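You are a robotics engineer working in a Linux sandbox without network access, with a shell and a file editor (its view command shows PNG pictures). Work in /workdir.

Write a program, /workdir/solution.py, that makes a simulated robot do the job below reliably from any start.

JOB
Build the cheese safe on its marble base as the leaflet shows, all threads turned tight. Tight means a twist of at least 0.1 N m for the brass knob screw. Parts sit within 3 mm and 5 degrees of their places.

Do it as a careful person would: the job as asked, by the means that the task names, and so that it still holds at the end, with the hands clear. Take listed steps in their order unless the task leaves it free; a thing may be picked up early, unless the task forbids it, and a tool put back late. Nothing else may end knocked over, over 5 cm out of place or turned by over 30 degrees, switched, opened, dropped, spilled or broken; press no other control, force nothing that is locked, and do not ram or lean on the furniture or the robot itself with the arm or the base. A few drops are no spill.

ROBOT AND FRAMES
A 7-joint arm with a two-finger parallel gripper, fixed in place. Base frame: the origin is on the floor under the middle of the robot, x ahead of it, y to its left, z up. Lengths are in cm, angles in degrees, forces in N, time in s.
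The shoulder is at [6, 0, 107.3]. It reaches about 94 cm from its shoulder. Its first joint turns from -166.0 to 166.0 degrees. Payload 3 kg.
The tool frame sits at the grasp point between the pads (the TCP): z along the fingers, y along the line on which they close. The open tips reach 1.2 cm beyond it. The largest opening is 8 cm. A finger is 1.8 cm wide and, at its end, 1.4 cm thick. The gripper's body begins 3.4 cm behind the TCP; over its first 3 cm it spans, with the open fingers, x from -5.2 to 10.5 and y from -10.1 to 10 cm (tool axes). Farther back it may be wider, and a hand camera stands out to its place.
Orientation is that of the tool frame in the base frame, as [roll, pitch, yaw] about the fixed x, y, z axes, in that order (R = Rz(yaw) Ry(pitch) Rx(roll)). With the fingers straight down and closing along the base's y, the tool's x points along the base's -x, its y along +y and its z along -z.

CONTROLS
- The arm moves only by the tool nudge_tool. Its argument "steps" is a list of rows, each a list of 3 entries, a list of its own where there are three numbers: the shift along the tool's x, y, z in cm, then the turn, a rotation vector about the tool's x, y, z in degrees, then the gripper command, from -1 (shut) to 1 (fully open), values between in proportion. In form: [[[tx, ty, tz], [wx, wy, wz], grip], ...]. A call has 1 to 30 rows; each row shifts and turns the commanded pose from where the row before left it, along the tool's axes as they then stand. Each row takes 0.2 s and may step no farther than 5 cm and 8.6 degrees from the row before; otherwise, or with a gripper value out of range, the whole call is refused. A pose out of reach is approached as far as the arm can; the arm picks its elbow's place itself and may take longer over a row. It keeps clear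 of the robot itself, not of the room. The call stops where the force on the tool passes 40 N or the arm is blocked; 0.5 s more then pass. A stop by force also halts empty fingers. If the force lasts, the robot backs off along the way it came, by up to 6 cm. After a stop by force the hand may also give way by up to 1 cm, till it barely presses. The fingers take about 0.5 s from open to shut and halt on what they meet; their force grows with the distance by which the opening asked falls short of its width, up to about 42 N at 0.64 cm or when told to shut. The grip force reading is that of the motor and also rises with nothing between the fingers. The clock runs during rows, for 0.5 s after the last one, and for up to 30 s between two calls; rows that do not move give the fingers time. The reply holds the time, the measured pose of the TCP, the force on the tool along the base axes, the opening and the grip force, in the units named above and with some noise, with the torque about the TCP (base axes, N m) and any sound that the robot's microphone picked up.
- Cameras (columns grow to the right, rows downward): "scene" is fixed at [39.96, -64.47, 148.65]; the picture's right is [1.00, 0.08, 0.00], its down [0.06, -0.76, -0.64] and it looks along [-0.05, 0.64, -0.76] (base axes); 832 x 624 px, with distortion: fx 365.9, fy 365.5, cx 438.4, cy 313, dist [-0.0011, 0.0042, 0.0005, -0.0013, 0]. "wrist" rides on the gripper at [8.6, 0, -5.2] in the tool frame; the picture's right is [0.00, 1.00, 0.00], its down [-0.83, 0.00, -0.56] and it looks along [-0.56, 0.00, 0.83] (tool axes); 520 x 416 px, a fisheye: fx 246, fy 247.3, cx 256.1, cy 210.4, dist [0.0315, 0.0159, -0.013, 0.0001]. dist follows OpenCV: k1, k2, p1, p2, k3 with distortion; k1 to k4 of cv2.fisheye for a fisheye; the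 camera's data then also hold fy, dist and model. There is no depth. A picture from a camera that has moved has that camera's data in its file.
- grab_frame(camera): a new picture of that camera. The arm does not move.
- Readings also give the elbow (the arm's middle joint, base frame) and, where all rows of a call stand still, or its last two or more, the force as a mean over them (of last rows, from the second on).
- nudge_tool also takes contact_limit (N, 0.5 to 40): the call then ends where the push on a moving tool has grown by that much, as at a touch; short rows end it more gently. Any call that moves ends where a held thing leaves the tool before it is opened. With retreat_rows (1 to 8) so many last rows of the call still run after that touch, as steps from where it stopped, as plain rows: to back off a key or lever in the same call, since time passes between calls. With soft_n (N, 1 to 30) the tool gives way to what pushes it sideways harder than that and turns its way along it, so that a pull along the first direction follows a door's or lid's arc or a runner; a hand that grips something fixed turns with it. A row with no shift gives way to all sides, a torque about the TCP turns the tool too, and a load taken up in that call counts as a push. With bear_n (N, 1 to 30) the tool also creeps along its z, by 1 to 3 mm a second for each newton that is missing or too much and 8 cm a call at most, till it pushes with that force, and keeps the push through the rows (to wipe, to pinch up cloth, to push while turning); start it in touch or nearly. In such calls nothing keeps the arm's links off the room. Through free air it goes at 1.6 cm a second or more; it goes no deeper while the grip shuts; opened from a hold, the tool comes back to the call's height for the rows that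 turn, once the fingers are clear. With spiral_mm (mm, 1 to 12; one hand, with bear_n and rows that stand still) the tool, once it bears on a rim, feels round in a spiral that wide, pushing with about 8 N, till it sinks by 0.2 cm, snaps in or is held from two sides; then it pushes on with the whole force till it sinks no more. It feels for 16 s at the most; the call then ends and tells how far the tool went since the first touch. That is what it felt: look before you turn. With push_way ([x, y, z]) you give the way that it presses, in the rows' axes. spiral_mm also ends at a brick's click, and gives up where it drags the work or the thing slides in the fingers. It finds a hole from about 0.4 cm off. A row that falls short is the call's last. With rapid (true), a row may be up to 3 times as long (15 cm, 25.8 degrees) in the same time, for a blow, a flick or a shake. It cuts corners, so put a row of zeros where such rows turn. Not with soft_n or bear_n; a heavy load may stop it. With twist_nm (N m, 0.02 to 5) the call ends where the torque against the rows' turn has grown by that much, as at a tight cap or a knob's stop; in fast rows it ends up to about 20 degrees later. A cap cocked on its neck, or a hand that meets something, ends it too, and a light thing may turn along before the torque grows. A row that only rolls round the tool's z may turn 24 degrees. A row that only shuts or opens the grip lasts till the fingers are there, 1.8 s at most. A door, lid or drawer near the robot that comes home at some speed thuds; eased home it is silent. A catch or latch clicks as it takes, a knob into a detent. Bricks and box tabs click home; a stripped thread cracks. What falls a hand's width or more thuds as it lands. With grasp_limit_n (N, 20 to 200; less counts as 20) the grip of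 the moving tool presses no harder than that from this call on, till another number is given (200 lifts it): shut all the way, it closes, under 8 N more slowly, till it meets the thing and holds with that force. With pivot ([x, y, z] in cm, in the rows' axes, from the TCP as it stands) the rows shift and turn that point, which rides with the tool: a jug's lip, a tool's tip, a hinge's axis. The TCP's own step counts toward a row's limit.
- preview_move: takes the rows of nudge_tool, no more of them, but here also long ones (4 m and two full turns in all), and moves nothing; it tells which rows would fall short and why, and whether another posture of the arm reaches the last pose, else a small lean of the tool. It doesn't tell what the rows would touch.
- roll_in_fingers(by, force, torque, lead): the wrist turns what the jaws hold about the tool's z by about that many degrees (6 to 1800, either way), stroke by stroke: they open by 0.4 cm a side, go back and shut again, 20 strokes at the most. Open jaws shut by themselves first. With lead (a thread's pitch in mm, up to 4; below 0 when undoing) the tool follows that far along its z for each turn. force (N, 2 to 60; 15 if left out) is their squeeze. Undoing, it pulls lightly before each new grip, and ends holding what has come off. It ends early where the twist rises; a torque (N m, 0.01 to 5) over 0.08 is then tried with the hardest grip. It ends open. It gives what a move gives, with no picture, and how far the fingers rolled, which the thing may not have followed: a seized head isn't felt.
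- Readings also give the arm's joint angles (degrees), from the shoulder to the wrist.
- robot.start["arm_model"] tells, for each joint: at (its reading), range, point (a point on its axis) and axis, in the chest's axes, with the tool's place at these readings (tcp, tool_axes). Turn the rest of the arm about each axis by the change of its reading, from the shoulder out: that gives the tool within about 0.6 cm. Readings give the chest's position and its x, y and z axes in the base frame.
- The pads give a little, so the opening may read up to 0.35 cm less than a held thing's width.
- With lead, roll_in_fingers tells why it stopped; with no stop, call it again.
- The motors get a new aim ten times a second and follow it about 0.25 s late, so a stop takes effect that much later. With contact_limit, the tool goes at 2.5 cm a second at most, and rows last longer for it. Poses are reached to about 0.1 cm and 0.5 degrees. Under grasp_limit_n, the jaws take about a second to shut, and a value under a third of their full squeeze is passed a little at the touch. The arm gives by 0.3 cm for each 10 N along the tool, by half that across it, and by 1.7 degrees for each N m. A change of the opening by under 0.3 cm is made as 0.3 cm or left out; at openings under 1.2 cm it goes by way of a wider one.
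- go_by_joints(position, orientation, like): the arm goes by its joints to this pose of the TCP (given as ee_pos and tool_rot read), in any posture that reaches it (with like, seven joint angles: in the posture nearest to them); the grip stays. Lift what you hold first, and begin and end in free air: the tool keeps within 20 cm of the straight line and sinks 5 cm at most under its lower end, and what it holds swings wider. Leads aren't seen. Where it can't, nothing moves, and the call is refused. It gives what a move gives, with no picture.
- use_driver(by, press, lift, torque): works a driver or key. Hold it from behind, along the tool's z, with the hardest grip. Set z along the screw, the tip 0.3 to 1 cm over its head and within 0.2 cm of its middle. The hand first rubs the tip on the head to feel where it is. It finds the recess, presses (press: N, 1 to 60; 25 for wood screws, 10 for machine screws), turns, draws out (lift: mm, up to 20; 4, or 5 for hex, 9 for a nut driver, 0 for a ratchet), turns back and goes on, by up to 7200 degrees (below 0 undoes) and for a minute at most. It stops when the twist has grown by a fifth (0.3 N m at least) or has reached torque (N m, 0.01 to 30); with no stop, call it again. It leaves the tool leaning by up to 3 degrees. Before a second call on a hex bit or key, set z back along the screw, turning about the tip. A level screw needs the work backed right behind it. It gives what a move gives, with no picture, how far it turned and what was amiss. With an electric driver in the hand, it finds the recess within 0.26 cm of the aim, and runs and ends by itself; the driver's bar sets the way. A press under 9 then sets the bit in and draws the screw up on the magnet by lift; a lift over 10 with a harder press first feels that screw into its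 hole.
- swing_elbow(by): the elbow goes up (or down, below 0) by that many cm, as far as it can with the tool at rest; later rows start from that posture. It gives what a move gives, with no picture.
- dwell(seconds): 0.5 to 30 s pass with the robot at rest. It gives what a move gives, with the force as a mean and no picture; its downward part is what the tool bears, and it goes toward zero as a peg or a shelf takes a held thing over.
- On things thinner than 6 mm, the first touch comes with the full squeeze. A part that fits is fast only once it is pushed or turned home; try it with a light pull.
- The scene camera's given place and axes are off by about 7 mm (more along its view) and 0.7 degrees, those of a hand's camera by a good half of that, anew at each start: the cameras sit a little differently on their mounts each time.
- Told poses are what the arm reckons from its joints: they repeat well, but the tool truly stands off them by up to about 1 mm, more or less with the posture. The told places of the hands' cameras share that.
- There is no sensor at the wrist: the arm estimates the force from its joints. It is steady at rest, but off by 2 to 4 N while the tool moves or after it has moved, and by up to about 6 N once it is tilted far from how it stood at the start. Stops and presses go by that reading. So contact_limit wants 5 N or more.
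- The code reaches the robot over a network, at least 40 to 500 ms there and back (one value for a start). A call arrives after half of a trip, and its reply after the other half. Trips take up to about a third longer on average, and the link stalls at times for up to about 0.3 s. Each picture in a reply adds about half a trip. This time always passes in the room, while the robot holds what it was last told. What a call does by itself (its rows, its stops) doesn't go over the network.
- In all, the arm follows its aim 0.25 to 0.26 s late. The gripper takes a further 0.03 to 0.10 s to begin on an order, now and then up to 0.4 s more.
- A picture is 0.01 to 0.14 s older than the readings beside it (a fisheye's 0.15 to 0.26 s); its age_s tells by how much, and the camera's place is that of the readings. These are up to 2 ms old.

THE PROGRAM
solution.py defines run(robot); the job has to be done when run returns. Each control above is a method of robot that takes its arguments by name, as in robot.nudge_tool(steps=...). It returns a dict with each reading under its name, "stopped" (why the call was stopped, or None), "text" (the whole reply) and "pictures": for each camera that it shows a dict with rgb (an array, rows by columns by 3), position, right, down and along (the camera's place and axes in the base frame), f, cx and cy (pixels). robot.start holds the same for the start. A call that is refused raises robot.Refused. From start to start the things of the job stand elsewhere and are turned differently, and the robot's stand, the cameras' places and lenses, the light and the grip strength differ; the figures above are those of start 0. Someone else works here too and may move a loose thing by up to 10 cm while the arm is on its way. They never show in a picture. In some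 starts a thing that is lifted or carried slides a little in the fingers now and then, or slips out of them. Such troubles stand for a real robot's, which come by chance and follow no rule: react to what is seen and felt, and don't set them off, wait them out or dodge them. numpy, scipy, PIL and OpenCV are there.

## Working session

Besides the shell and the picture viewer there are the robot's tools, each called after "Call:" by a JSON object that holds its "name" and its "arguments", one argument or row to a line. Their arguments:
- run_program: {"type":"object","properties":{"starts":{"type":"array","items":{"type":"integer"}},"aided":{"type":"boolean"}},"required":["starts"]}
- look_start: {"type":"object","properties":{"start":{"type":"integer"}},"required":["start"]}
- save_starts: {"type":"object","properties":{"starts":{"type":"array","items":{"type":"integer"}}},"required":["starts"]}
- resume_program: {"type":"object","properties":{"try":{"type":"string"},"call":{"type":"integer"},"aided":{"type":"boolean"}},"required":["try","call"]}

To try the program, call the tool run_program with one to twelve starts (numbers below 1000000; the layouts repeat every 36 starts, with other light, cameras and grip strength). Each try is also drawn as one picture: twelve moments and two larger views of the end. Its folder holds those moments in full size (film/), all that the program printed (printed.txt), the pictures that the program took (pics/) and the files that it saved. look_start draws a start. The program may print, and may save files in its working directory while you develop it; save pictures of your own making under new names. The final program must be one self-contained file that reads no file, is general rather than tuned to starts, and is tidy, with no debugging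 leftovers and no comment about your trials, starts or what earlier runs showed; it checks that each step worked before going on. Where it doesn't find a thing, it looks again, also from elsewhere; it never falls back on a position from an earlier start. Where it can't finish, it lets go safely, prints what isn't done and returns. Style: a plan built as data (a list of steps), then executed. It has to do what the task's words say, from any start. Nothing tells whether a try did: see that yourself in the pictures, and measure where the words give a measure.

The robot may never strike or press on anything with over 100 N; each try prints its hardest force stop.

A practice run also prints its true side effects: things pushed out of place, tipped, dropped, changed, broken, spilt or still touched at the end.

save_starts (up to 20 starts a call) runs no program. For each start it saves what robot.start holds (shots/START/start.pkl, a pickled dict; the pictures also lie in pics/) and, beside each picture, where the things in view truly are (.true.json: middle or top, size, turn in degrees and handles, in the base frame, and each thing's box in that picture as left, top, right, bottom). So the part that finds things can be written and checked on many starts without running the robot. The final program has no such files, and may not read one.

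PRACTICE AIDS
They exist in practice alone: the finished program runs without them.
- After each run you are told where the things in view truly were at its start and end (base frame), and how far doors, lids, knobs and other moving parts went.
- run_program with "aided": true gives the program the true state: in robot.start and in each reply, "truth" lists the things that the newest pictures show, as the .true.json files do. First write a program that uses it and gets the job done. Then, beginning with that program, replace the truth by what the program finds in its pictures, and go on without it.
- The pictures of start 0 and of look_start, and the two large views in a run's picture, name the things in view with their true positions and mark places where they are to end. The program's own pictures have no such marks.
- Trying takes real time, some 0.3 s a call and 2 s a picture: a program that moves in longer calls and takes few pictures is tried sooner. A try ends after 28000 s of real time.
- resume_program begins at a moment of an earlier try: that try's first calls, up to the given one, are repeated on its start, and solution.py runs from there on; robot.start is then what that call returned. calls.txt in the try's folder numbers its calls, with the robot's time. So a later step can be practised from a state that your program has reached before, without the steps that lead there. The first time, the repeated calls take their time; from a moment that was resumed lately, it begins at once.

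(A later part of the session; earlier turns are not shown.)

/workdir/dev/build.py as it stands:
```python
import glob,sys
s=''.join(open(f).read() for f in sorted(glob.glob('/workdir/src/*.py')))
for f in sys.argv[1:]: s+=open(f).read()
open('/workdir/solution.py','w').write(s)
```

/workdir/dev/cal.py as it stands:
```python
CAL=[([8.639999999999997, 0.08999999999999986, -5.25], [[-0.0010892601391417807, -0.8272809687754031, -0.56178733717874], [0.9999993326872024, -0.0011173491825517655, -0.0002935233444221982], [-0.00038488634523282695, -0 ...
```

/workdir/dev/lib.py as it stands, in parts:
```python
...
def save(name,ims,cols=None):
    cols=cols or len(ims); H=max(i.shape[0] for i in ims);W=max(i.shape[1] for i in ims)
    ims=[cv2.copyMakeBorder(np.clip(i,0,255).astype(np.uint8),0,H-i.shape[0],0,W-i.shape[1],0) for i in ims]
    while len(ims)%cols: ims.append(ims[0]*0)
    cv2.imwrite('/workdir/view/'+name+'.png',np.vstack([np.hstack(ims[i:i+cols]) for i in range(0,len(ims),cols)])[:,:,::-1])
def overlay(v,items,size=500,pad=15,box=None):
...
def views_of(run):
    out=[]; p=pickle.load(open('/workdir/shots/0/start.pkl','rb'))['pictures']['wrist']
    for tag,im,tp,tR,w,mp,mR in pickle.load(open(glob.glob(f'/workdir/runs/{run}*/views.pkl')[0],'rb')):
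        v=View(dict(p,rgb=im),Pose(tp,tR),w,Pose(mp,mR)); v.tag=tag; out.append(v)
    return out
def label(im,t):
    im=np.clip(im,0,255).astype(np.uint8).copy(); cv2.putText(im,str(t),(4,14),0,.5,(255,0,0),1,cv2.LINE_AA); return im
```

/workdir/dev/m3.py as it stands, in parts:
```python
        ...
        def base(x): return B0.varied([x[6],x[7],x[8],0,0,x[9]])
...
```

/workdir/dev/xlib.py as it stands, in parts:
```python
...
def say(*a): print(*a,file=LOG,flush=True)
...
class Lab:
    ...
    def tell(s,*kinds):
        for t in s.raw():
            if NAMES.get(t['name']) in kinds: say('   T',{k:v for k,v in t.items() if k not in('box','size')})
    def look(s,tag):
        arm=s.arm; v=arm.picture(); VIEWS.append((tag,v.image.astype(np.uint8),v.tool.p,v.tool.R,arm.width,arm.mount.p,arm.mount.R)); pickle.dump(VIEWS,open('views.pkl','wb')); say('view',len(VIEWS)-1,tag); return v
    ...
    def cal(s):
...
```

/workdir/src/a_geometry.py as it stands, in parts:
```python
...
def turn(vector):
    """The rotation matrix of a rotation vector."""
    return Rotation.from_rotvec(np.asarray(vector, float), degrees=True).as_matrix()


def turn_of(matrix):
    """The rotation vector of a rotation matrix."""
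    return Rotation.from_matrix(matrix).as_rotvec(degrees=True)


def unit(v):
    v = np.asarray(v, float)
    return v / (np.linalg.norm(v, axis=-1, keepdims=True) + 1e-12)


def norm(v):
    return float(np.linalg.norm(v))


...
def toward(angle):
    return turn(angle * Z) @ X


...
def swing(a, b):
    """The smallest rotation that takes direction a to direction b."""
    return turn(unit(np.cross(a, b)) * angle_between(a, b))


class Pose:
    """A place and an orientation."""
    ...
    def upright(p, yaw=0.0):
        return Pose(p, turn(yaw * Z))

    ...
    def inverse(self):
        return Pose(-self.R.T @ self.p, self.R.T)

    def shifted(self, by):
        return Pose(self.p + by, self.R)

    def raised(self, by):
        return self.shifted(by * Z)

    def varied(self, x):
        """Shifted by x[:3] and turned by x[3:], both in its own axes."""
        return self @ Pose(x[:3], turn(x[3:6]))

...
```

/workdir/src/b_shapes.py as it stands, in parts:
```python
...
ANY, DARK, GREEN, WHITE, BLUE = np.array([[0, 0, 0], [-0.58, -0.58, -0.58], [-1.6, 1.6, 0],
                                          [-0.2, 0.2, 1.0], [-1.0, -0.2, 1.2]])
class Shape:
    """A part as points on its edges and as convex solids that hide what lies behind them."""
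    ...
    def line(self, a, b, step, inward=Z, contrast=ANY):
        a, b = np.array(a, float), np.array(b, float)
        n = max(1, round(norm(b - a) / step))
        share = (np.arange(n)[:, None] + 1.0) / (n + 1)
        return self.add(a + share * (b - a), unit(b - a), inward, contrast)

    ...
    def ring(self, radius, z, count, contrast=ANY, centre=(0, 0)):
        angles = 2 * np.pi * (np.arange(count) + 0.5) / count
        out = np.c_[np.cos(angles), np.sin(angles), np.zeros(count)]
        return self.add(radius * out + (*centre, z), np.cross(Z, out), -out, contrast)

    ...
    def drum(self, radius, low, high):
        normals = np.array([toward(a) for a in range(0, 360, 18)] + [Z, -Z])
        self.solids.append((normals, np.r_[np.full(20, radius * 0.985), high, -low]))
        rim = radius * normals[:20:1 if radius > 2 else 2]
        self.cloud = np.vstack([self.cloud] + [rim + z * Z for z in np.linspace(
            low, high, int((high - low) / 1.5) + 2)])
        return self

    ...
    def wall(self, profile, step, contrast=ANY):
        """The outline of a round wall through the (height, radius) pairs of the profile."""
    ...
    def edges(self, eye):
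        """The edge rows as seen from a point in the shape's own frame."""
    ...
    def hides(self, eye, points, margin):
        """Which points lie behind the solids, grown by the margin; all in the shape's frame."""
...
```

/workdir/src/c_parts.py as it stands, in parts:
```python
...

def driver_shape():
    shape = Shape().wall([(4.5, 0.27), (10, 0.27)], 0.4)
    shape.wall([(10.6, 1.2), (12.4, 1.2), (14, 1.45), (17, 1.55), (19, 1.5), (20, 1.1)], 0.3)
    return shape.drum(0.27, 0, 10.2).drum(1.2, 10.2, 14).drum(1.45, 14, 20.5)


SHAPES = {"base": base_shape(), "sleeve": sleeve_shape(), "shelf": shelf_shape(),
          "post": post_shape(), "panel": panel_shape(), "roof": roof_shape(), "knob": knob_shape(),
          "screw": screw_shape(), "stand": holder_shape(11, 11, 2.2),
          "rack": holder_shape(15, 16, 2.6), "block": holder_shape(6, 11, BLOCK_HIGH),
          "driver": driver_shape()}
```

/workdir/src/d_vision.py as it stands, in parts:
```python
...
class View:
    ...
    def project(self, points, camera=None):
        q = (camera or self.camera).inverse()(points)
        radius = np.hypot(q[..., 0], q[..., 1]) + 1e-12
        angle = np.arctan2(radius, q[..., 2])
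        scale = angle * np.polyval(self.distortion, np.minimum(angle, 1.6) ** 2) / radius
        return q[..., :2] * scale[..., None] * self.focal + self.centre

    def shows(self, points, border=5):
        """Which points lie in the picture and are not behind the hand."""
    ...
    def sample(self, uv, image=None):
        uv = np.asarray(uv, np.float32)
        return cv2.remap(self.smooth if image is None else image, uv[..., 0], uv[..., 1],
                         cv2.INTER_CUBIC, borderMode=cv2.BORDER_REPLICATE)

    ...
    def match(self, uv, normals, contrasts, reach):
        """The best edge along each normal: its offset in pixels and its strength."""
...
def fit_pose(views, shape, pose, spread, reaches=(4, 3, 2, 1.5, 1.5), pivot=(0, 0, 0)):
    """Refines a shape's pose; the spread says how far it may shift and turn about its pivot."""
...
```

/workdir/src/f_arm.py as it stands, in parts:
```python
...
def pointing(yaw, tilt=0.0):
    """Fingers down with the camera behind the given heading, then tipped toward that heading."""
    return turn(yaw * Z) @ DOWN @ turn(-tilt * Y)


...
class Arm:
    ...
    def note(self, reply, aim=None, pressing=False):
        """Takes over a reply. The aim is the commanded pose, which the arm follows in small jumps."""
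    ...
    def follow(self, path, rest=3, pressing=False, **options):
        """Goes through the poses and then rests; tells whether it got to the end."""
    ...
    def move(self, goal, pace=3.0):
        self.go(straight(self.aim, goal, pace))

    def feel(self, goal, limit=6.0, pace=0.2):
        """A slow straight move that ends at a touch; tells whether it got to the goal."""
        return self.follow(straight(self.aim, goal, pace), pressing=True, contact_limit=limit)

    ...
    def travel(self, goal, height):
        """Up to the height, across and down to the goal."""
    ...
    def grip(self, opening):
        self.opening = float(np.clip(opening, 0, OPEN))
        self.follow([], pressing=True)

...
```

```bash
cd /workdir
cat > dev/x9.py <<'EOF'
def run(robot):
    L=Lab(robot,CAL); arm=L.arm; base=L.base; dz=base.p[2]-74
    top=base.p+17*Z
    def roll(step,n,tag,**k):
        out=[]
        for i in range(n):
            arm.follow([arm.aim.varied([0,0,0,0,0,step])],rest=0,pressing=True,**k); out.append(arm.reply['torque'][2])
        say(tag,np.array(out),np.mean(out[n//3:]),np.std(out[n//3:]),arm.width,arm.reply['grasp_force']); L.tell('screw')
    arm.grip(2.2); arm.move(Pose(top+1.5*Z,pointing(150))); arm.feel(arm.aim.raised(-.6),5,.1); arm.move(arm.aim.raised(.1)); say(arm.tool.p-top)
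    roll(2,24,'free')
    arm.grip(0); roll(2,45,'gripped'); roll(0,15,'held')
    arm.grip(2.2); roll(0,15,'let go'); roll(2,24,'free')
EOF
python3 dev/build.py dev/xlib.py dev/cal.py dev/x9.py
```

```text
(no output)
```

Call:
{"name": "resume_program", "arguments": {
  "try": "runs/015_start0",
  "call": 358,
  "aided": true
}}

```text
start 0: the program ran to its end; ended at 990 s after 135 calls; force stops 0; side effects: none; picture: runs/017_start0/film.png
truly, at the start (base frame, cm): marble base middle [62.0, -5.5, 82.1], turned -95.0 degrees; beech spacer sleeve middle [49.3, -22.2, 76.1], turned 12.0 degrees; round cheese shelf middle [57.6, 13.0, 75.1], turned -101.0 degrees; grooved post middle [50.9, 30.3, 80.8], turned -84.0 degrees; grooved post middle [51.6, 24.3, 80.8], turned -84.0 degrees; grooved post middle [57.5, 25.0, 80.8], turned -84.0 degrees; grooved post middle [56.8, 30.9, 80.8], turned -84.0 degrees; gauze panel middle [62.0, -25.8, 79.7], turned -90.0 degrees; gauze panel middle [66.0, -25.7, 79.7], turned -90.0 degrees; gauze panel middle [70.0, -25.7, 79.7], turned -90.0 degrees; gauze panel middle [74.0, -25.7, 79.7], turned -90.0 degrees; green safe roof middle [75.4, 20.2, 75.4], turned 2.0 degrees; white china knob middle [82.7, -12.4, 75.0], turned 5.0 degrees; brass knob screw middle [63.7, -38.8, 78.0], turned -125.0 degrees; post holder middle [54.2, 27.6, 75.1], turned -84.0 degrees
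truly, at the end (base frame, cm): marble base middle [62.0, -5.5, 82.1], turned -95.0 degrees; round cheese shelf middle [62.0, -5.5, 81.5], turned -102.0 degrees; grooved post middle [68.4, -13.1, 80.8], turned 85.0 degrees; grooved post middle [54.4, -11.9, 80.8], turned -5.0 degrees; gauze panel middle [61.4, -12.4, 81.1], turned 175.0 degrees; green safe roof middle [62.1, -5.5, 87.6], turned -5.0 degrees; white china knob middle [62.0, -5.5, 90.0], turned 2.0 degrees; brass knob screw middle [62.0, -5.5, 90.5], turned 178.0 degrees; panel holder middle [68.0, -25.7, 75.3], turned -90.0 degrees; cross screwdriver middle [68.5, -42.1, 84.8], turned 141.0 degrees; post holder middle [54.2, 27.6, 75.1], turned -84.0 degrees; screwdriver holder middle [66.2, -40.6, 76.2], turned -125.0 degrees; leaflet middle [103.1, -17.8, 87.3], turned -97.0 degrees
```

```bash
cd /workdir && ls runs | tail -2; grep -v "^  \." runs/017_start0/trace.txt | cut -c1-300
```

```text
016_start0
017_start0
[-0.07 -0.02  1.33]
free [0.08 0.07 0.13 0.03 0.06 0.16 0.09 0.23 0.12 0.09 0.08 0.19 0.15 0.17 0.08 0.12 0.11 0.18 0.23 0.15 0.2  0.13 0.05 0.13] 0.13624999999999998 0.04768057780690163 2.24 0.2
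   T {'name': 'brass knob screw', 'centre': [62.0, -5.5, 90.5], 'yaw': -138.0, 'tilt': 0, 'foot_top_z': [89.7, 91.4]}
gripped [ 0.23  0.14  0.34  0.15  0.25  0.27  0.12  0.19  0.24  0.24  0.18  0.21  0.28  0.28  0.3   0.28  0.25  0.24  0.26  0.15  0.3   0.16  0.38  0.18  0.21  0.2   0.17  0.14
  0.17  0.1   0.19  0.11  0.05  0.06 -0.01  0.06  0.16  0.18  0.12  0.14  0.25  0.26  0.19  0.24  0.21] 0.18000000000000002 0.08132240363721016 0.9 42.2
   T {'name': 'brass knob screw', 'centre': [62.0, -5.5, 90.5], 'yaw': 178.0, 'tilt': 0, 'foot_top_z': [89.7, 91.4]}
held [0.15 0.17 0.16 0.13 0.14 0.16 0.12 0.16 0.14 0.17 0.15 0.14 0.15 0.15 0.15] 0.149 0.013000000000000001 0.9 41.8
   T {'name': 'brass knob screw', 'centre': [62.0, -5.5, 90.5], 'yaw': 178.0, 'tilt': 0, 'foot_top_z': [89.7, 91.4]}
let go [0.11 0.12 0.12 0.11 0.12 0.12 0.11 0.11 0.11 0.11 0.12 0.11 0.12 0.12 0.12] 0.11499999999999999 0.0049999999999999975 2.2 0.0
   T {'name': 'brass knob screw', 'centre': [62.0, -5.5, 90.5], 'yaw': 178.0, 'tilt': 0, 'foot_top_z': [89.7, 91.4]}
free [0.09 0.17 0.2  0.13 0.17 0.09 0.06 0.14 0.06 0.08 0.16 0.1  0.11 0.15 0.18 0.17 0.11 0.09 0.11 0.14 0.07 0.02 0.1  0.14] 0.111875 0.04186567060253544 2.2 0.0
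   T {'name': 'brass knob screw', 'centre': [62.0, -5.5, 90.5], 'yaw': 178.0, 'tilt': 0, 'foot_top_z': [89.7, 91.4]}
```

```bash
cd /workdir && cat > dev/x10.py <<'EOF'
def run(robot):
    L=Lab(robot,CAL); arm=L.arm; base=L.base; dz=base.p[2]-74
    top=base.p+17*Z; D=SHAPES['driver']
    arm.grip(8); arm.move(arm.aim.raised(8))
    block=Pose.upright([66.2,-40.6,74+dz],-125)
    drv=block@Pose([0,2.05,.5],turn([-4,0,0])); away=-35; vs=[]
    for yaw in (away-45,away+45,away+130):
        arm.travel(Pose(drv.p+25*Z-3*toward(yaw),pointing(yaw,5)),101); vs.append(L.look('driver'))
    f=fit_pose(vs,D,drv,(.3,.3,.1,1,1,0),pivot=(0,0,10)); say('driver',f.x,f.quality); drv=f.pose; say((block.inverse()@drv).p,turn_of((block.inverse()@drv).R))
    g=Pose(drv((0,0,17.9)),swing(Z,drv.R[:,2])@pointing(away))
    arm.grip(5); arm.travel(g.varied([0,0,-5,0,0,0]),101); arm.move(g); L.look('around'); arm.grip(0); L.look('grip'); L.tell('driver')
    hold=arm.tool.inverse()@drv
    arm.move(arm.aim.varied([0,0,-5,0,0,0]),.8); v=L.look('out'); L.tell('driver')
    arm.travel(Pose(top+(1.2+17.9)*Z,pointing(0)),114); v=L.look('over'); L.tell('driver','screw')
    f=fit_pose([v],Shape().wall([(.8,.27),(9.5,.27)],.3),v.tool@hold,(.05,.05,0,1,1,0),pivot=(0,0,17.9)); say('held',f.x,f.quality); hold=v.tool.inverse()@f.pose; say(hold.p)
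    for t in (.15,.25,.4,.6):
        arm.move(Pose(top+1.0*Z-pointing(0)@hold.p,pointing(0))); L.look('aim')
        r=robot.use_driver(by=360,press=10,lift=4,torque=t); arm.note(r); L.tell('driver','screw'); arm.move(arm.aim.raised(1)); v=L.look('driven')
        f=fit_pose([v],Shape().wall([(.8,.27),(9.5,.27)],.3),v.tool@hold,(.05,.05,0,1,1,0),pivot=(0,0,17.9)); say('held',f.x,f.quality); hold=v.tool.inverse()@f.pose; say(hold.p)
EOF
python3 dev/build.py dev/xlib.py dev/cal.py dev/x10.py
```

```text
(no output)
```

Call:
{"name": "resume_program", "arguments": {
  "try": "runs/015_start0",
  "call": 358,
  "aided": true
}}

```text
start 0: the program ran to its end; ended at 1118 s after 49 calls; force stops 0; side effects: cs driver is still touched; picture: runs/018_start0/film.png
truly, at the start (base frame, cm): marble base middle [62.0, -5.5, 82.1], turned -95.0 degrees; beech spacer sleeve middle [49.3, -22.2, 76.1], turned 12.0 degrees; round cheese shelf middle [57.6, 13.0, 75.1], turned -101.0 degrees; grooved post middle [50.9, 30.3, 80.8], turned -84.0 degrees; grooved post middle [51.6, 24.3, 80.8], turned -84.0 degrees; grooved post middle [57.5, 25.0, 80.8], turned -84.0 degrees; grooved post middle [56.8, 30.9, 80.8], turned -84.0 degrees; gauze panel middle [62.0, -25.8, 79.7], turned -90.0 degrees; gauze panel middle [66.0, -25.7, 79.7], turned -90.0 degrees; gauze panel middle [70.0, -25.7, 79.7], turned -90.0 degrees; gauze panel middle [74.0, -25.7, 79.7], turned -90.0 degrees; green safe roof middle [75.4, 20.2, 75.4], turned 2.0 degrees; white china knob middle [82.7, -12.4, 75.0], turned 5.0 degrees; brass knob screw middle [63.7, -38.8, 78.0], turned -125.0 degrees; post holder middle [54.2, 27.6, 75.1], turned -84.0 degrees
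truly, at the end (base frame, cm): marble base middle [62.0, -5.5, 82.1], turned -95.0 degrees; round cheese shelf middle [62.0, -5.5, 81.5], turned -102.0 degrees; grooved post middle [68.4, -13.1, 80.8], turned 85.0 degrees; grooved post middle [54.5, -11.9, 80.8], turned -5.0 degrees; gauze panel middle [61.4, -12.4, 81.1], turned 175.0 degrees; green safe roof middle [62.1, -5.5, 87.6], turned -5.0 degrees; white china knob middle [62.0, -5.5, 90.0], turned 4.0 degrees; brass knob screw middle [62.0, -5.5, 90.5], turned -156.0 degrees; cross screwdriver middle [62.7, -6.0, 102.3], turned -109.0 degrees; panel holder middle [68.0, -25.7, 75.3], turned -90.0 degrees
```

```bash
cd /workdir && tail -n +9 runs/018_start0/trace.txt | cut -c1-380;  cat > /tmp/v.py <<'EOF'
exec(open('/workdir/dev/lib.py').read())
V=views_of('018')
ims=[label(v.image,v.tag) for v in V[:8]]
save('a',ims,4)
EOF
python3 /tmp/v.py
```

```text
  . 894.5 [68.17, -44.79, 99.49] [179.7, 4.9, -85.0] [ 0.09  0.51 -0.33] [0.0, 0.05, 0.16] 8.0 0.1 
view 2 driver
driver [ 0.09  0.18 -0.01  0.37 -0.68  0.  ] 0.3938053097345133
[0.21 2.29 0.47] [-3.63 -0.68  0.02]
  . 896.2 [68.17, -44.79, 99.5] [179.7, 4.9, -85.0] [ 0.11  0.56 -0.36] [-0.02, 0.04, 0.14] 5.01 0.1 
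  . 902.9 [69.32, -42.64, 97.54] [-179.6, -3.9, 145.3] [ 0.3  0.9 -1.1] [-0.06, 0.17, 0.12] 5.01 0.1 
  . 904.3 [69.3, -42.66, 97.34] [-179.6, -3.9, 145.3] [-0.22  1.3  -1.24] [-0.03, 0.03, 0.19] 5.01 0.1 
  . 906.9 [69.03, -42.57, 92.33] [-179.5, -3.9, 145.3] [0.99 1.01 0.25] [-0.06, 0.19, 0.21] 5.01 0.0 
view 3 around
  . 908.5 [69.01, -42.53, 92.3] [-179.3, -3.7, 145.2] [0.92 0.57 0.58] [0.03, 0.19, 0.06] 3.15 42.4 
view 4 grip
   T {'name': 'cross screwdriver', 'centre': [68.4, -42.1, 84.8], 'yaw': 137.0, 'tilt': 86, 'foot_top_z': [74.5, 95.1], 'handles': [[68.8, -42.4, 90.5]]}
  . 911.8 [69.29, -42.62, 97.27] [-179.3, -3.7, 145.2] [ 0.68  0.78 -1.27] [-0.01, 0.12, -0.14] 3.15 42.0 
view 5 out
   T {'name': 'cross screwdriver', 'centre': [68.7, -42.2, 89.8], 'yaw': 137.0, 'tilt': 86, 'foot_top_z': [79.5, 100.1], 'handles': [[69.1, -42.5, 95.4]]}
  . 918.9 [61.96, -5.43, 110.04] [179.8, -0.2, 180.0] [ 0.25  1.81 -1.23] [-0.12, 0.03, 0.19] 3.15 41.8 
  . 919.7 [61.96, -5.43, 110.06] [179.8, -0.2, 180.0] [ 0.17  1.93 -1.26] [-0.14, 0.04, 0.19] 3.15 42.1 
view 6 over
   T {'name': 'brass knob screw', 'centre': [62.0, -5.5, 90.5], 'yaw': -138.0, 'tilt': 0, 'foot_top_z': [89.7, 91.4]}
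   T {'name': 'cross screwdriver', 'centre': [61.7, -5.3, 102.6], 'yaw': 120.0, 'tilt': 89, 'foot_top_z': [92.3, 112.9], 'handles': [[61.8, -5.4, 108.2]]}
held [-0.02 -0.    0.   -0.13  1.06  0.  ] 0.6896551724137931
[ 0.02  0.35 17.87]
  . 921.8 [62.0, -5.77, 109.85] [179.8, -0.2, 180.0] [-0.04  2.02 -1.59] [-0.17, 0.13, 0.11] 3.15 42.4 
view 7 aim
  . 972.0 [62.15, -5.28, 108.79] [-178.5, -1.0, 115.2] [0.8 1.3 0.3] [-0.03, 0.17, 0.26] 3.15 41.9 the twist has grown turned: 74.0 stopped: the twist has grown
   T {'name': 'brass knob screw', 'centre': [62.0, -5.5, 90.5], 'yaw': -156.0, 'tilt': 0, 'foot_top_z': [89.7, 91.4]}
   T {'name': 'cross screwdriver', 'centre': [61.9, -4.9, 101.3], 'yaw': 123.0, 'tilt': 88, 'foot_top_z': [91.0, 111.6], 'handles': [[62.0, -5.1, 106.9]]}
  . 974.0 [62.13, -5.28, 109.76] [-178.5, -1.0, 115.2] [-0.2   0.29 -1.21] [-0.01, 0.04, 0.02] 3.15 41.8 
view 8 driven
held [-0.01 -0.    0.   -0.17 -0.24  0.  ] 0.6379310344827587
[ 0.08  0.28 17.87]
  . 978.3 [62.2, -5.76, 109.84] [-180.0, -0.2, 179.8] [-0.18  0.55 -1.14] [-0.06, 0.14, 0.14] 3.15 41.7 
view 9 aim
  . 1016.2 [62.63, -5.27, 109.15] [-179.9, -1.1, 94.6] [ 0.1  0.9 -2.2] [-0.06, 0.14, -0.13] 3.15 42.8 it turns freely and follows no thread turned: 251.0 stopped: it turns freely and follows no thread
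   T {'name': 'brass knob screw', 'centre': [62.0, -5.5, 90.5], 'yaw': -156.0, 'tilt': 0, 'foot_top_z': [89.7, 91.4]}
   T {'name': 'cross screwdriver', 'centre': [62.7, -4.8, 101.7], 'yaw': 70.0, 'tilt': 88, 'foot_top_z': [91.4, 111.9], 'handles': [[62.6, -5.1, 107.3]]}
  . 1018.3 [62.63, -5.26, 110.15] [-179.9, -1.1, 94.6] [ 0.27  1.12 -1.45] [0.04, 0.18, 0.03] 3.15 41.8 
view 10 driven
held [-0.01 -0.    0.   -0.12 -0.14  0.  ] 0.8448275862068966
[ 0.11  0.25 17.87]
  . 1023.0 [62.17, -5.67, 109.88] [-179.9, 0.1, 180.0] [ 0.    0.88 -1.15] [-0.2, 0.12, 0.03] 3.15 41.7 
view 11 aim
  . 1072.2 [62.89, -5.76, 108.74] [-179.7, -1.1, -167.4] [-0.3  0.5 -1.2] [-0.06, 0.06, 0.04] 3.15 42.0  turned: 359.0
   T {'name': 'brass knob screw', 'centre': [62.0, -5.5, 90.5], 'yaw': -156.0, 'tilt': 0, 'foot_top_z': [89.7, 91.4]}
   T {'name': 'cross screwdriver', 'centre': [62.4, -5.8, 101.3], 'yaw': 175.0, 'tilt': 88, 'foot_top_z': [91.0, 111.5], 'handles': [[62.7, -5.8, 106.9]]}
  . 1074.2 [62.91, -5.75, 109.73] [-179.7, -1.1, -167.4] [ 0.39  0.43 -1.77] [-0.19, 0.13, -0.14] 3.15 42.0 
view 12 driven
held [-0.   -0.    0.   -0.29  0.04  0.  ] 0.8448275862068966
[ 0.21  0.27 17.87]
  . 1076.9 [62.21, -5.74, 109.83] [-180.0, 0.0, 179.9] [ 0.26  1.49 -0.85] [-0.07, 0.14, 0.23] 3.15 42.3 
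view 13 aim
  . 1115.6 [62.89, -5.61, 108.76] [-179.3, -0.6, -99.8] [ 0.4  0.9 -0.6] [-0.07, 0.2, -0.01] 3.15 42.0  turned: 359.0
   T {'name': 'brass knob screw', 'centre': [62.0, -5.5, 90.5], 'yaw': -156.0, 'tilt': 0, 'foot_top_z': [89.7, 91.4]}
   T {'name': 'cross screwdriver', 'centre': [62.8, -6.0, 101.3], 'yaw': -109.0, 'tilt': 88, 'foot_top_z': [91.0, 111.5], 'handles': [[62.9, -5.8, 106.9]]}
  . 1117.6 [62.85, -5.53, 109.75] [-179.3, -0.6, -99.8] [ 0.19  0.25 -1.64] [-0.01, 0.12, 0.08] 3.15 41.8 
view 14 driven
held [-0.01 -0.    0.   -0.12  0.06  0.  ] 0.9137931034482759
[ 0.25  0.3  17.86]
```

View /workdir/view/a.png

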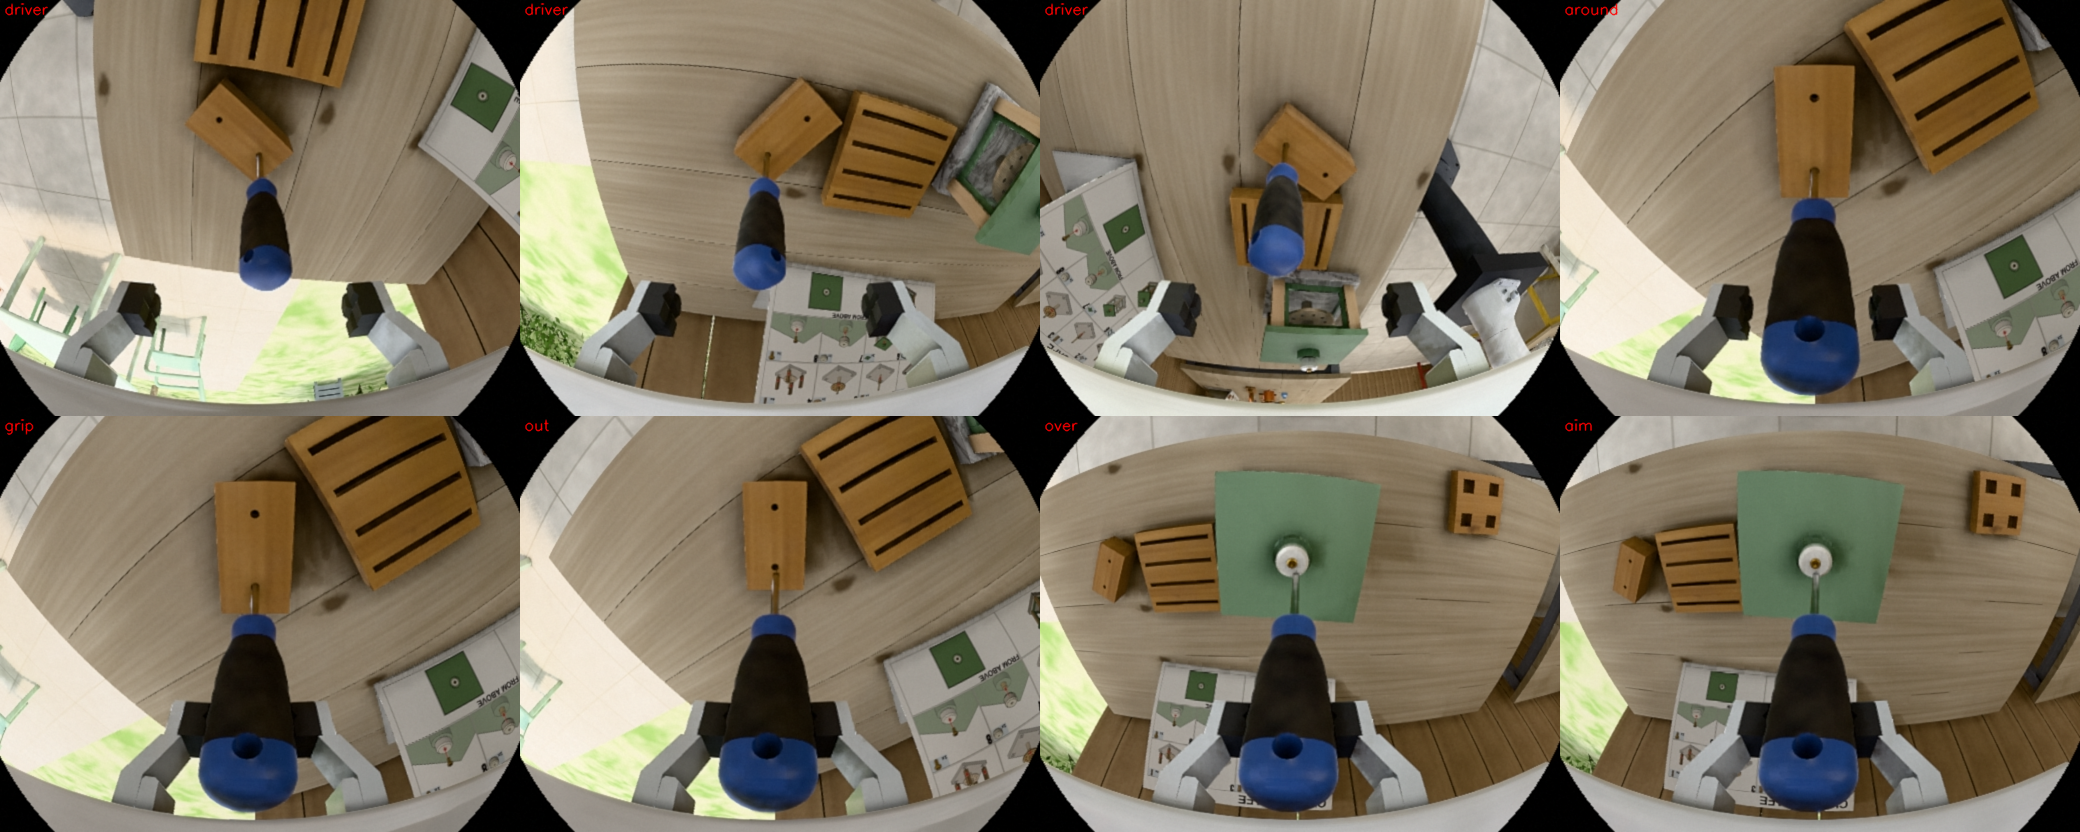

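```bash
cd /workdir && cat > /tmp/v.py <<'EOF'
exec(open('/workdir/dev/lib.py').read())
V=views_of('018')
block=Pose.upright([66.2,-40.6,74],-125)
drv=block@Pose([0,2.05,.5],turn([-4,0,0]))
ims=[]
def side(v,pose,z0,z1,res=.025,half=2.2):
    eye=pose.inverse()(v.camera.p); s=np.cross(Z,unit(eye*(1,1,0)))
    g=np.arange(-half,half+1e-9,res); z=np.arange(z1,z0,-res)
    P=pose(g[None,:,None]*s+z[:,None,None]*Z)
    im=np.clip(v.sample(v.project(P),v.image),0,255).astype(np.uint8).copy()
    for zz in range(int(np.ceil(z0)),int(z1)+1):
        i=int((z1-zz)/res); cv2.line(im,(0,i),(12,i),(255,0,0)); cv2.putText(im,str(zz),(14,i+4),0,.35,(255,0,0))
    for a in (-1.5,-1,0,1,1.5):
        i=int((a+half)/res); im[::6,i]=(255,255,0)
    return im
for i in (0,1,2,3): ims.append(side(V[i],drv,-1,23))
ims.append(side(V[5],drv.shifted(5*drv.R[:,2]),-1,23))
for v in (views_of('013')[12],views_of('013')[13],views_of('011')[11]): ims.append(side(v,drv,-1,23))
save('a',ims)
save('b',[cv2.resize(V[i].image[125:215,210:300],(450,450),interpolation=cv2.INTER_CUBIC) for i in (5,6,7,8)])
EOF
python3 /tmp/v.py
```

```text
(no output)
```

View /workdir/view/a.png

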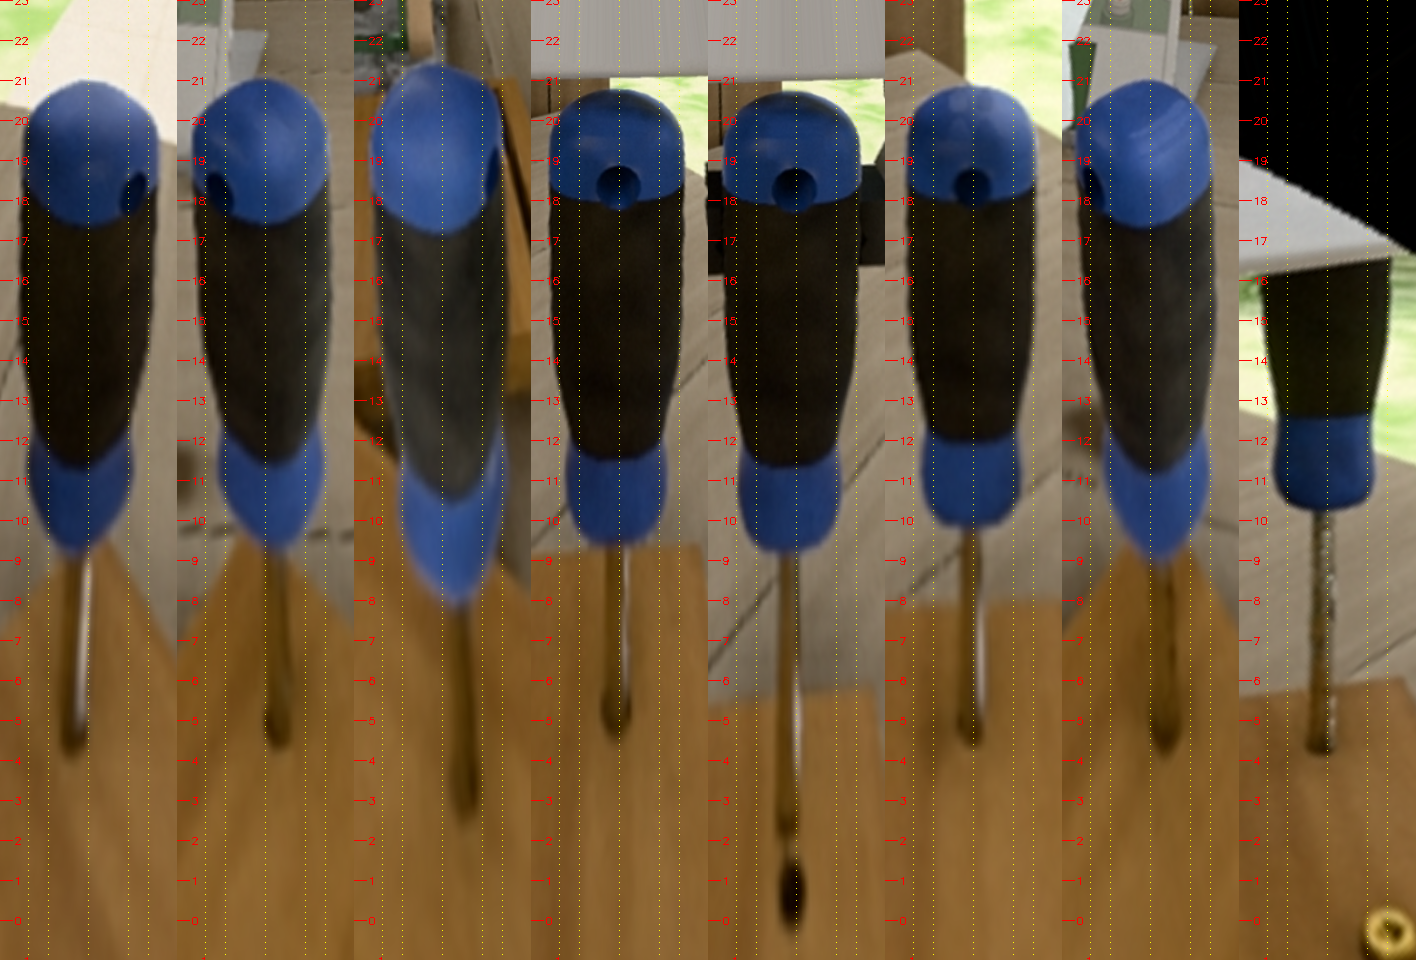

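View /workdir/view/b.png

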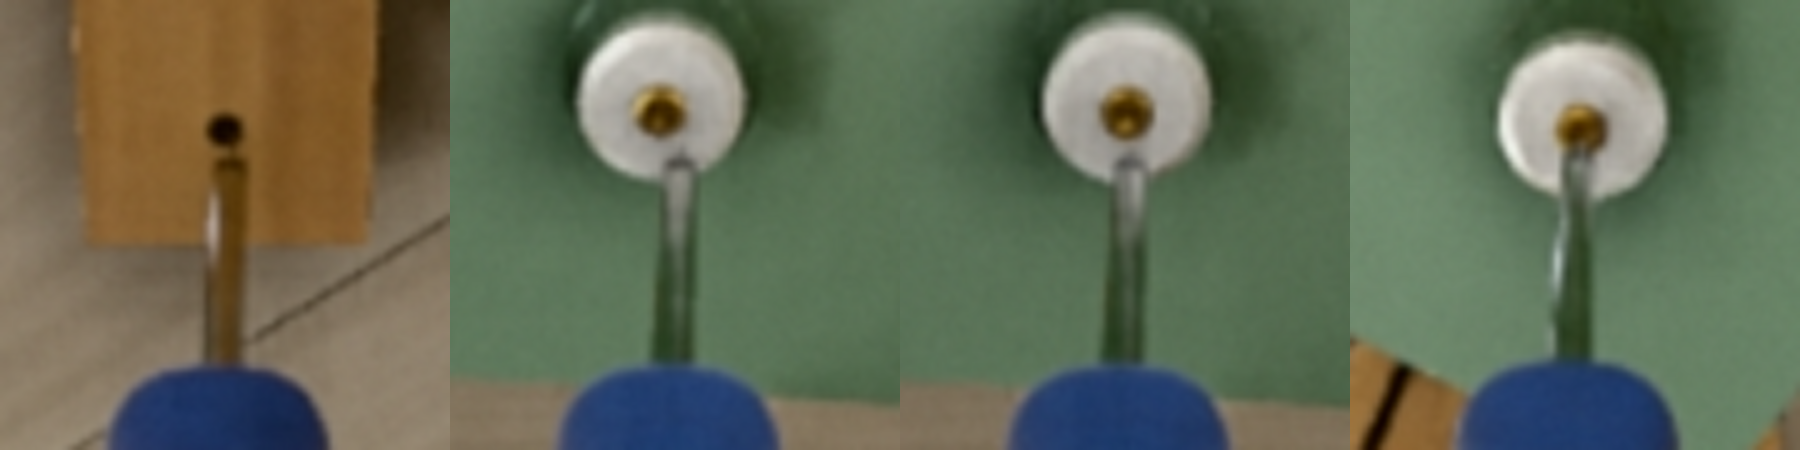

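```bash
cd /workdir && cat > dev/m5.py <<'EOF'
exec(open('/workdir/dev/lib.py').read())
from scipy.optimize import least_squares
V=views_of('018')[:4]+views_of('013')[12:15]+views_of('011')[11:14]+views_of('014')[:2]
block=Pose.upright([66.2,-40.6,74],-125)
f=fit_pose(V,SHAPES['block'],block,(.3,.3,.1,0,0,1)); print('block',f.x,f.quality); block=f.pose
ZS=[10.9,11.5,12.5,13.5,14.5,16,18,19.3,19.9]
def make(q):
    r=q[:9]; s=Shape().wall(list(zip(ZS,r)),.3).wall([(4.6,.28),(9.4,.28)],.6)
    s.ring(np.interp(q[9],ZS,r),q[9],28).ring(np.interp(q[10],ZS,r),q[10],36).ring(q[12],q[11],28)
    return s.drum(1.05,10.6,13).drum(1.3,14,19.5).drum(1.58,16,19.3)
q=np.array([1.25,1.25,1.2,1.4,1.55,1.66,1.68,1.62,1.35,12.55,18.7,10.6,1.15]); x=np.zeros(6); d0=block@Pose([0,2.2,.5],turn([-4,0,0]))
for it,reach in enumerate((5,4,3,2,2,1.5,1.5)):
    F=[]
    sh=make(q); pose=d0.varied(x)
    for v in V:
        eye=pose.inverse()(v.camera.p); rows=sh.edges(eye); keep=~sh.hides(eye,rows[:,:3],-.03)&v.shows(pose(rows[:,:3]))
        n0=len(sh.rows); front=((rows[:,6:9]*(eye-rows[:,:3])).sum(1)<-.3*norm(eye[:2])); keep[:n0]&=front[:n0]
        P=pose(rows[keep,:3]); 
        if not len(P): continue
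        uv=v.project(P); al=v.project(P+.02*rows[keep,3:6]@pose.R.T)-uv; n=unit(al)[:,::-1]*(1,-1)
        o,st=v.match(uv,n,rows[keep,9:],reach); F.append((v,eye,keep,n,(uv*n).sum(1)+o,st,len(rows)))
    def res(p):
        sh=make(p[:13]); pose=d0.varied(np.r_[p[13:15],0,p[15:17],0]); out=[]
        for v,eye,keep,n,aim,st,N in F:
            rows=sh.edges(eye)
            out.append(((v.project(pose(rows[keep,:3]))*n).sum(1)-aim)*np.minimum(st/8,1) if len(rows)==N else np.zeros(keep.sum()))
        return np.concatenate(out+[(p[:13]-q)*2])
    r=least_squares(res,np.r_[q,x[:2],x[3:5]],loss='cauchy',f_scale=reach/3,diff_step=1e-4,max_nfev=8); q=r.x[:13]; x=np.r_[r.x[13:15],0,r.x[15:17],0]; print(r.x,np.median(abs(r.fun)))
rel=block.inverse()@d0.varied(x); print(rel.p,turn_of(rel.R),rel((0,0,4)))
save('a',[overlay(v,[(make(q),d0.varied(x)),(SHAPES['block'],block)],450) for v in V[:8]],4)
EOF
python3 dev/m5.py
```

```text
block [-0.048 -0.078 -0.041  0.     0.     0.178] 0.8898488120950324
[ 1.29   1.314  1.177  1.359  1.56   1.636  1.644  1.706  1.611 12.937 19.075 10.648  1.11   0.009  0.721  2.767 -0.036] 0.5220373599452874
[ 1.29   1.307  1.189  1.357  1.56   1.636  1.634  1.669  1.582 12.955 19.079 10.659  1.137 -0.026  0.853  3.259  0.102] 0.4485105358637611
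[ 1.296  1.304  1.189  1.358  1.56   1.637  1.639  1.655  1.61  12.947 19.071 10.66   1.14  -0.017  0.855  3.258  0.072] 0.3928132767446826
[ 1.305  1.304  1.188  1.356  1.559  1.642  1.639  1.654  1.613 12.94  19.067 10.652  1.133 -0.013  0.857  3.262  0.064] 0.4040451609146345
[ 1.306  1.303  1.189  1.356  1.56   1.639  1.642  1.648  1.614 12.943 19.061 10.65   1.13  -0.01   0.855  3.259  0.05 ] 0.3885023290942513
[ 1.309  1.307  1.19   1.354  1.56   1.643  1.643  1.655  1.583 12.936 19.066 10.647  1.13  -0.008  0.851  3.243  0.048] 0.3776949605669415
[ 1.308  1.307  1.191  1.354  1.559  1.643  1.643  1.651  1.653 12.934 19.061 10.647  1.129 -0.005  0.85   3.239  0.04 ] 0.3756173601915407
[-0.005  3.048  0.441] [-0.761  0.04  -0.001] [-0.002  3.101  4.44 ]
```

View /workdir/view/a.png

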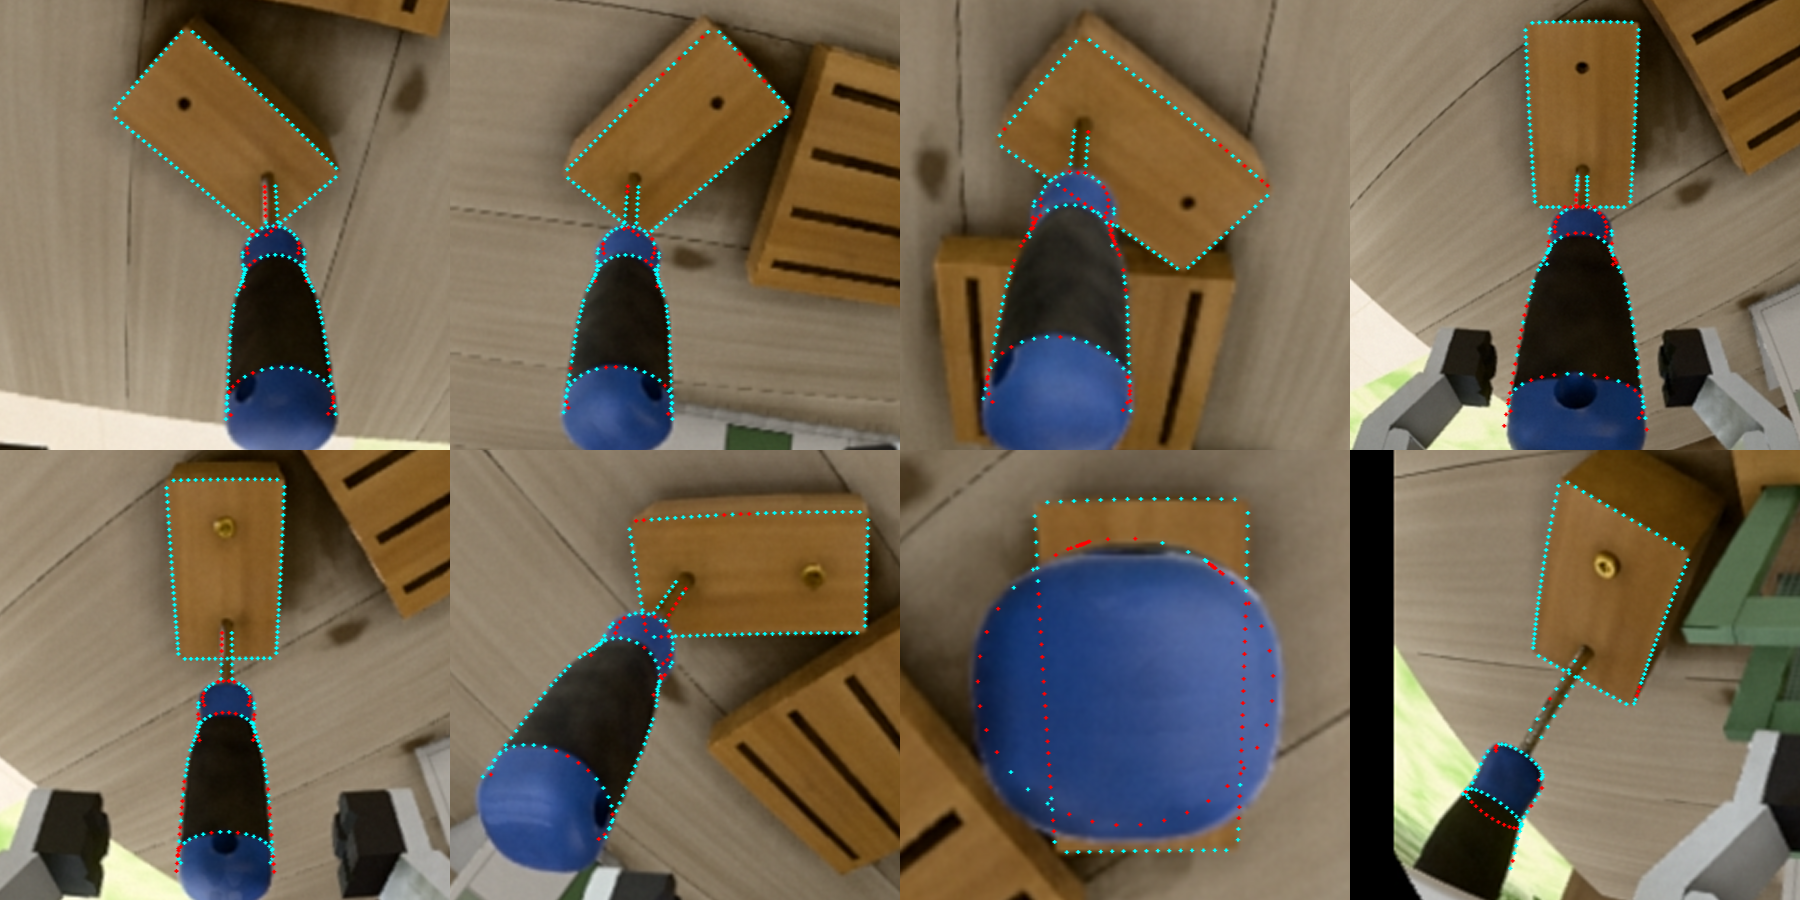

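```bash
cd /workdir && python3 - <<'EOF'
s=open('src/c_parts.py').read()
i=s.index('def driver_shape'); j=s.index('SHAPES =')
s=s[:i]+'''def driver_shape():
    """Its origin is its tip, and its handle has flats toward x and y."""
    shape = Shape().wall([(12.9, 1.22), (13.5, 1.33), (14.5, 1.52), (16, 1.62), (19.3, 1.62)], 0.3)
    shape.wall([(11.1, 1.27), (11.6, 1.27), (12.5, 1.17)], 0.3, BLUE)
    for z, half in ((10.65, 1.11), (12.93, 1.22), (19.06, 1.62)):
        for angle in range(0, 360, 90):
            out, side = toward(angle), toward(angle + 90)
            shape.line(half * (out - 0.4 * side) + z * Z, half * (out + 0.4 * side) + z * Z, 0.15, -out)
    shape.drum(0.27, 0, 10.6).drum(1.1, 10.65, 14).drum(1.45, 14.5, 20.5)
    return shape.drum(1.6, 16, 19.6)


'''+s[j:]
open('src/c_parts.py','w').write(s)
EOF
cat > dev/x10.py <<'EOF'
def run(robot):
    L=Lab(robot,CAL); arm=L.arm; base=L.base; dz=base.p[2]-74
    top=base.p+17*Z; D=SHAPES['driver']
    arm.grip(8); arm.move(arm.aim.raised(8))
    block=Pose.upright([66.2,-40.6,74+dz],-125)
    drv=block@Pose([0,3.03,.5],turn([-.7,0,0])); away=-35; vs=[]
    for yaw in (away+90,away):
        arm.travel(Pose(drv.p+23*Z-2*toward(yaw),pointing(yaw)),101); vs.append(L.look('driver'))
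    f=fit_pose(vs,D,drv,(.3,.3,.05,.5,.5,0),pivot=(0,0,10)); say('driver',f.x,f.quality); drv=f.pose; say((block.inverse()@drv).p,turn_of((block.inverse()@drv).R))
    g=Pose(drv((0,0,17.7)),swing(Z,drv.R[:,2])@pointing(away))
    arm.grip(5); arm.move(g.varied([0,0,-5,0,0,0])); arm.move(g); arm.grip(0); L.look('grip')
    hold=arm.tool.inverse()@drv; home=drv
    def refit(hold,tag):
        v=L.look(tag); f=fit_pose([v],D,v.tool@hold,(.1,.1,.05,1,1,0),pivot=(0,0,17.7)); hold=v.tool.inverse()@f.pose; say('held',f.x,f.quality,hold.p); return hold
    hold=refit(hold,'in')
    arm.move(arm.aim.varied([0,0,-5,0,0,0]),.8); hold=refit(hold,'out')
    arm.travel(Pose(top+(1.2+17.7)*Z,pointing(0)),114); hold=refit(hold,'over')
    for t in (.25,.4,.6):
        arm.travel(Pose(top+1.0*Z-pointing(0)@hold.p,pointing(0)),100); L.look('aim')
        r=robot.use_driver(by=360,press=10,lift=4,torque=t); arm.note(r); L.tell('screw'); say((arm.tool@hold).p-top); arm.move(arm.aim.raised(1)); hold=refit(hold,'driven')
    goal=home.raised(4)@hold.inverse()
    arm.travel(goal.raised(.5),114); L.look('back'); arm.feel(goal.raised(-4.3),8,.3); say((arm.tool@hold).p-home.p); L.look('home'); arm.grip(5); arm.move(arm.aim.raised(6)); L.tell('driver','block')
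EOF
python3 dev/build.py dev/xlib.py dev/cal.py dev/x10.py
```

```text
(no output)
```

Call:
{"name": "resume_program", "arguments": {
  "try": "runs/015_start0",
  "call": 358,
  "aided": true
}}

```text
start 0: the program ran to its end; ended at 1003 s after 45 calls; force stops 0; side effects: none; picture: runs/019_start0/film.png
truly, at the start (base frame, cm): marble base middle [62.0, -5.5, 82.1], turned -95.0 degrees; beech spacer sleeve middle [49.3, -22.2, 76.1], turned 12.0 degrees; round cheese shelf middle [57.6, 13.0, 75.1], turned -101.0 degrees; grooved post middle [50.9, 30.3, 80.8], turned -84.0 degrees; grooved post middle [51.6, 24.3, 80.8], turned -84.0 degrees; grooved post middle [57.5, 25.0, 80.8], turned -84.0 degrees; grooved post middle [56.8, 30.9, 80.8], turned -84.0 degrees; gauze panel middle [62.0, -25.8, 79.7], turned -90.0 degrees; gauze panel middle [66.0, -25.7, 79.7], turned -90.0 degrees; gauze panel middle [70.0, -25.7, 79.7], turned -90.0 degrees; gauze panel middle [74.0, -25.7, 79.7], turned -90.0 degrees; green safe roof middle [75.4, 20.2, 75.4], turned 2.0 degrees; white china knob middle [82.7, -12.4, 75.0], turned 5.0 degrees; brass knob screw middle [63.7, -38.8, 78.0], turned -125.0 degrees; post holder middle [54.2, 27.6, 75.1], turned -84.0 degrees
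truly, at the end (base frame, cm): marble base middle [62.0, -5.5, 82.1], turned -95.0 degrees; round cheese shelf middle [62.0, -5.5, 81.5], turned -102.0 degrees; grooved post middle [68.4, -13.1, 80.8], turned 85.0 degrees; grooved post middle [54.5, -11.9, 80.8], turned -5.0 degrees; gauze panel middle [61.4, -12.4, 81.1], turned 175.0 degrees; green safe roof middle [62.1, -5.5, 87.6], turned -5.0 degrees; white china knob middle [62.1, -5.5, 90.0], turned 3.0 degrees; cross screwdriver middle [68.5, -42.3, 84.8], turned 139.0 degrees; screwdriver holder middle [66.2, -40.6, 76.2], turned -125.0 degrees; panel holder middle [68.0, -25.7, 75.3], turned -90.0 degrees; leaflet middle [103.1, -17.8, 87.3], turned -97.0 degrees
```

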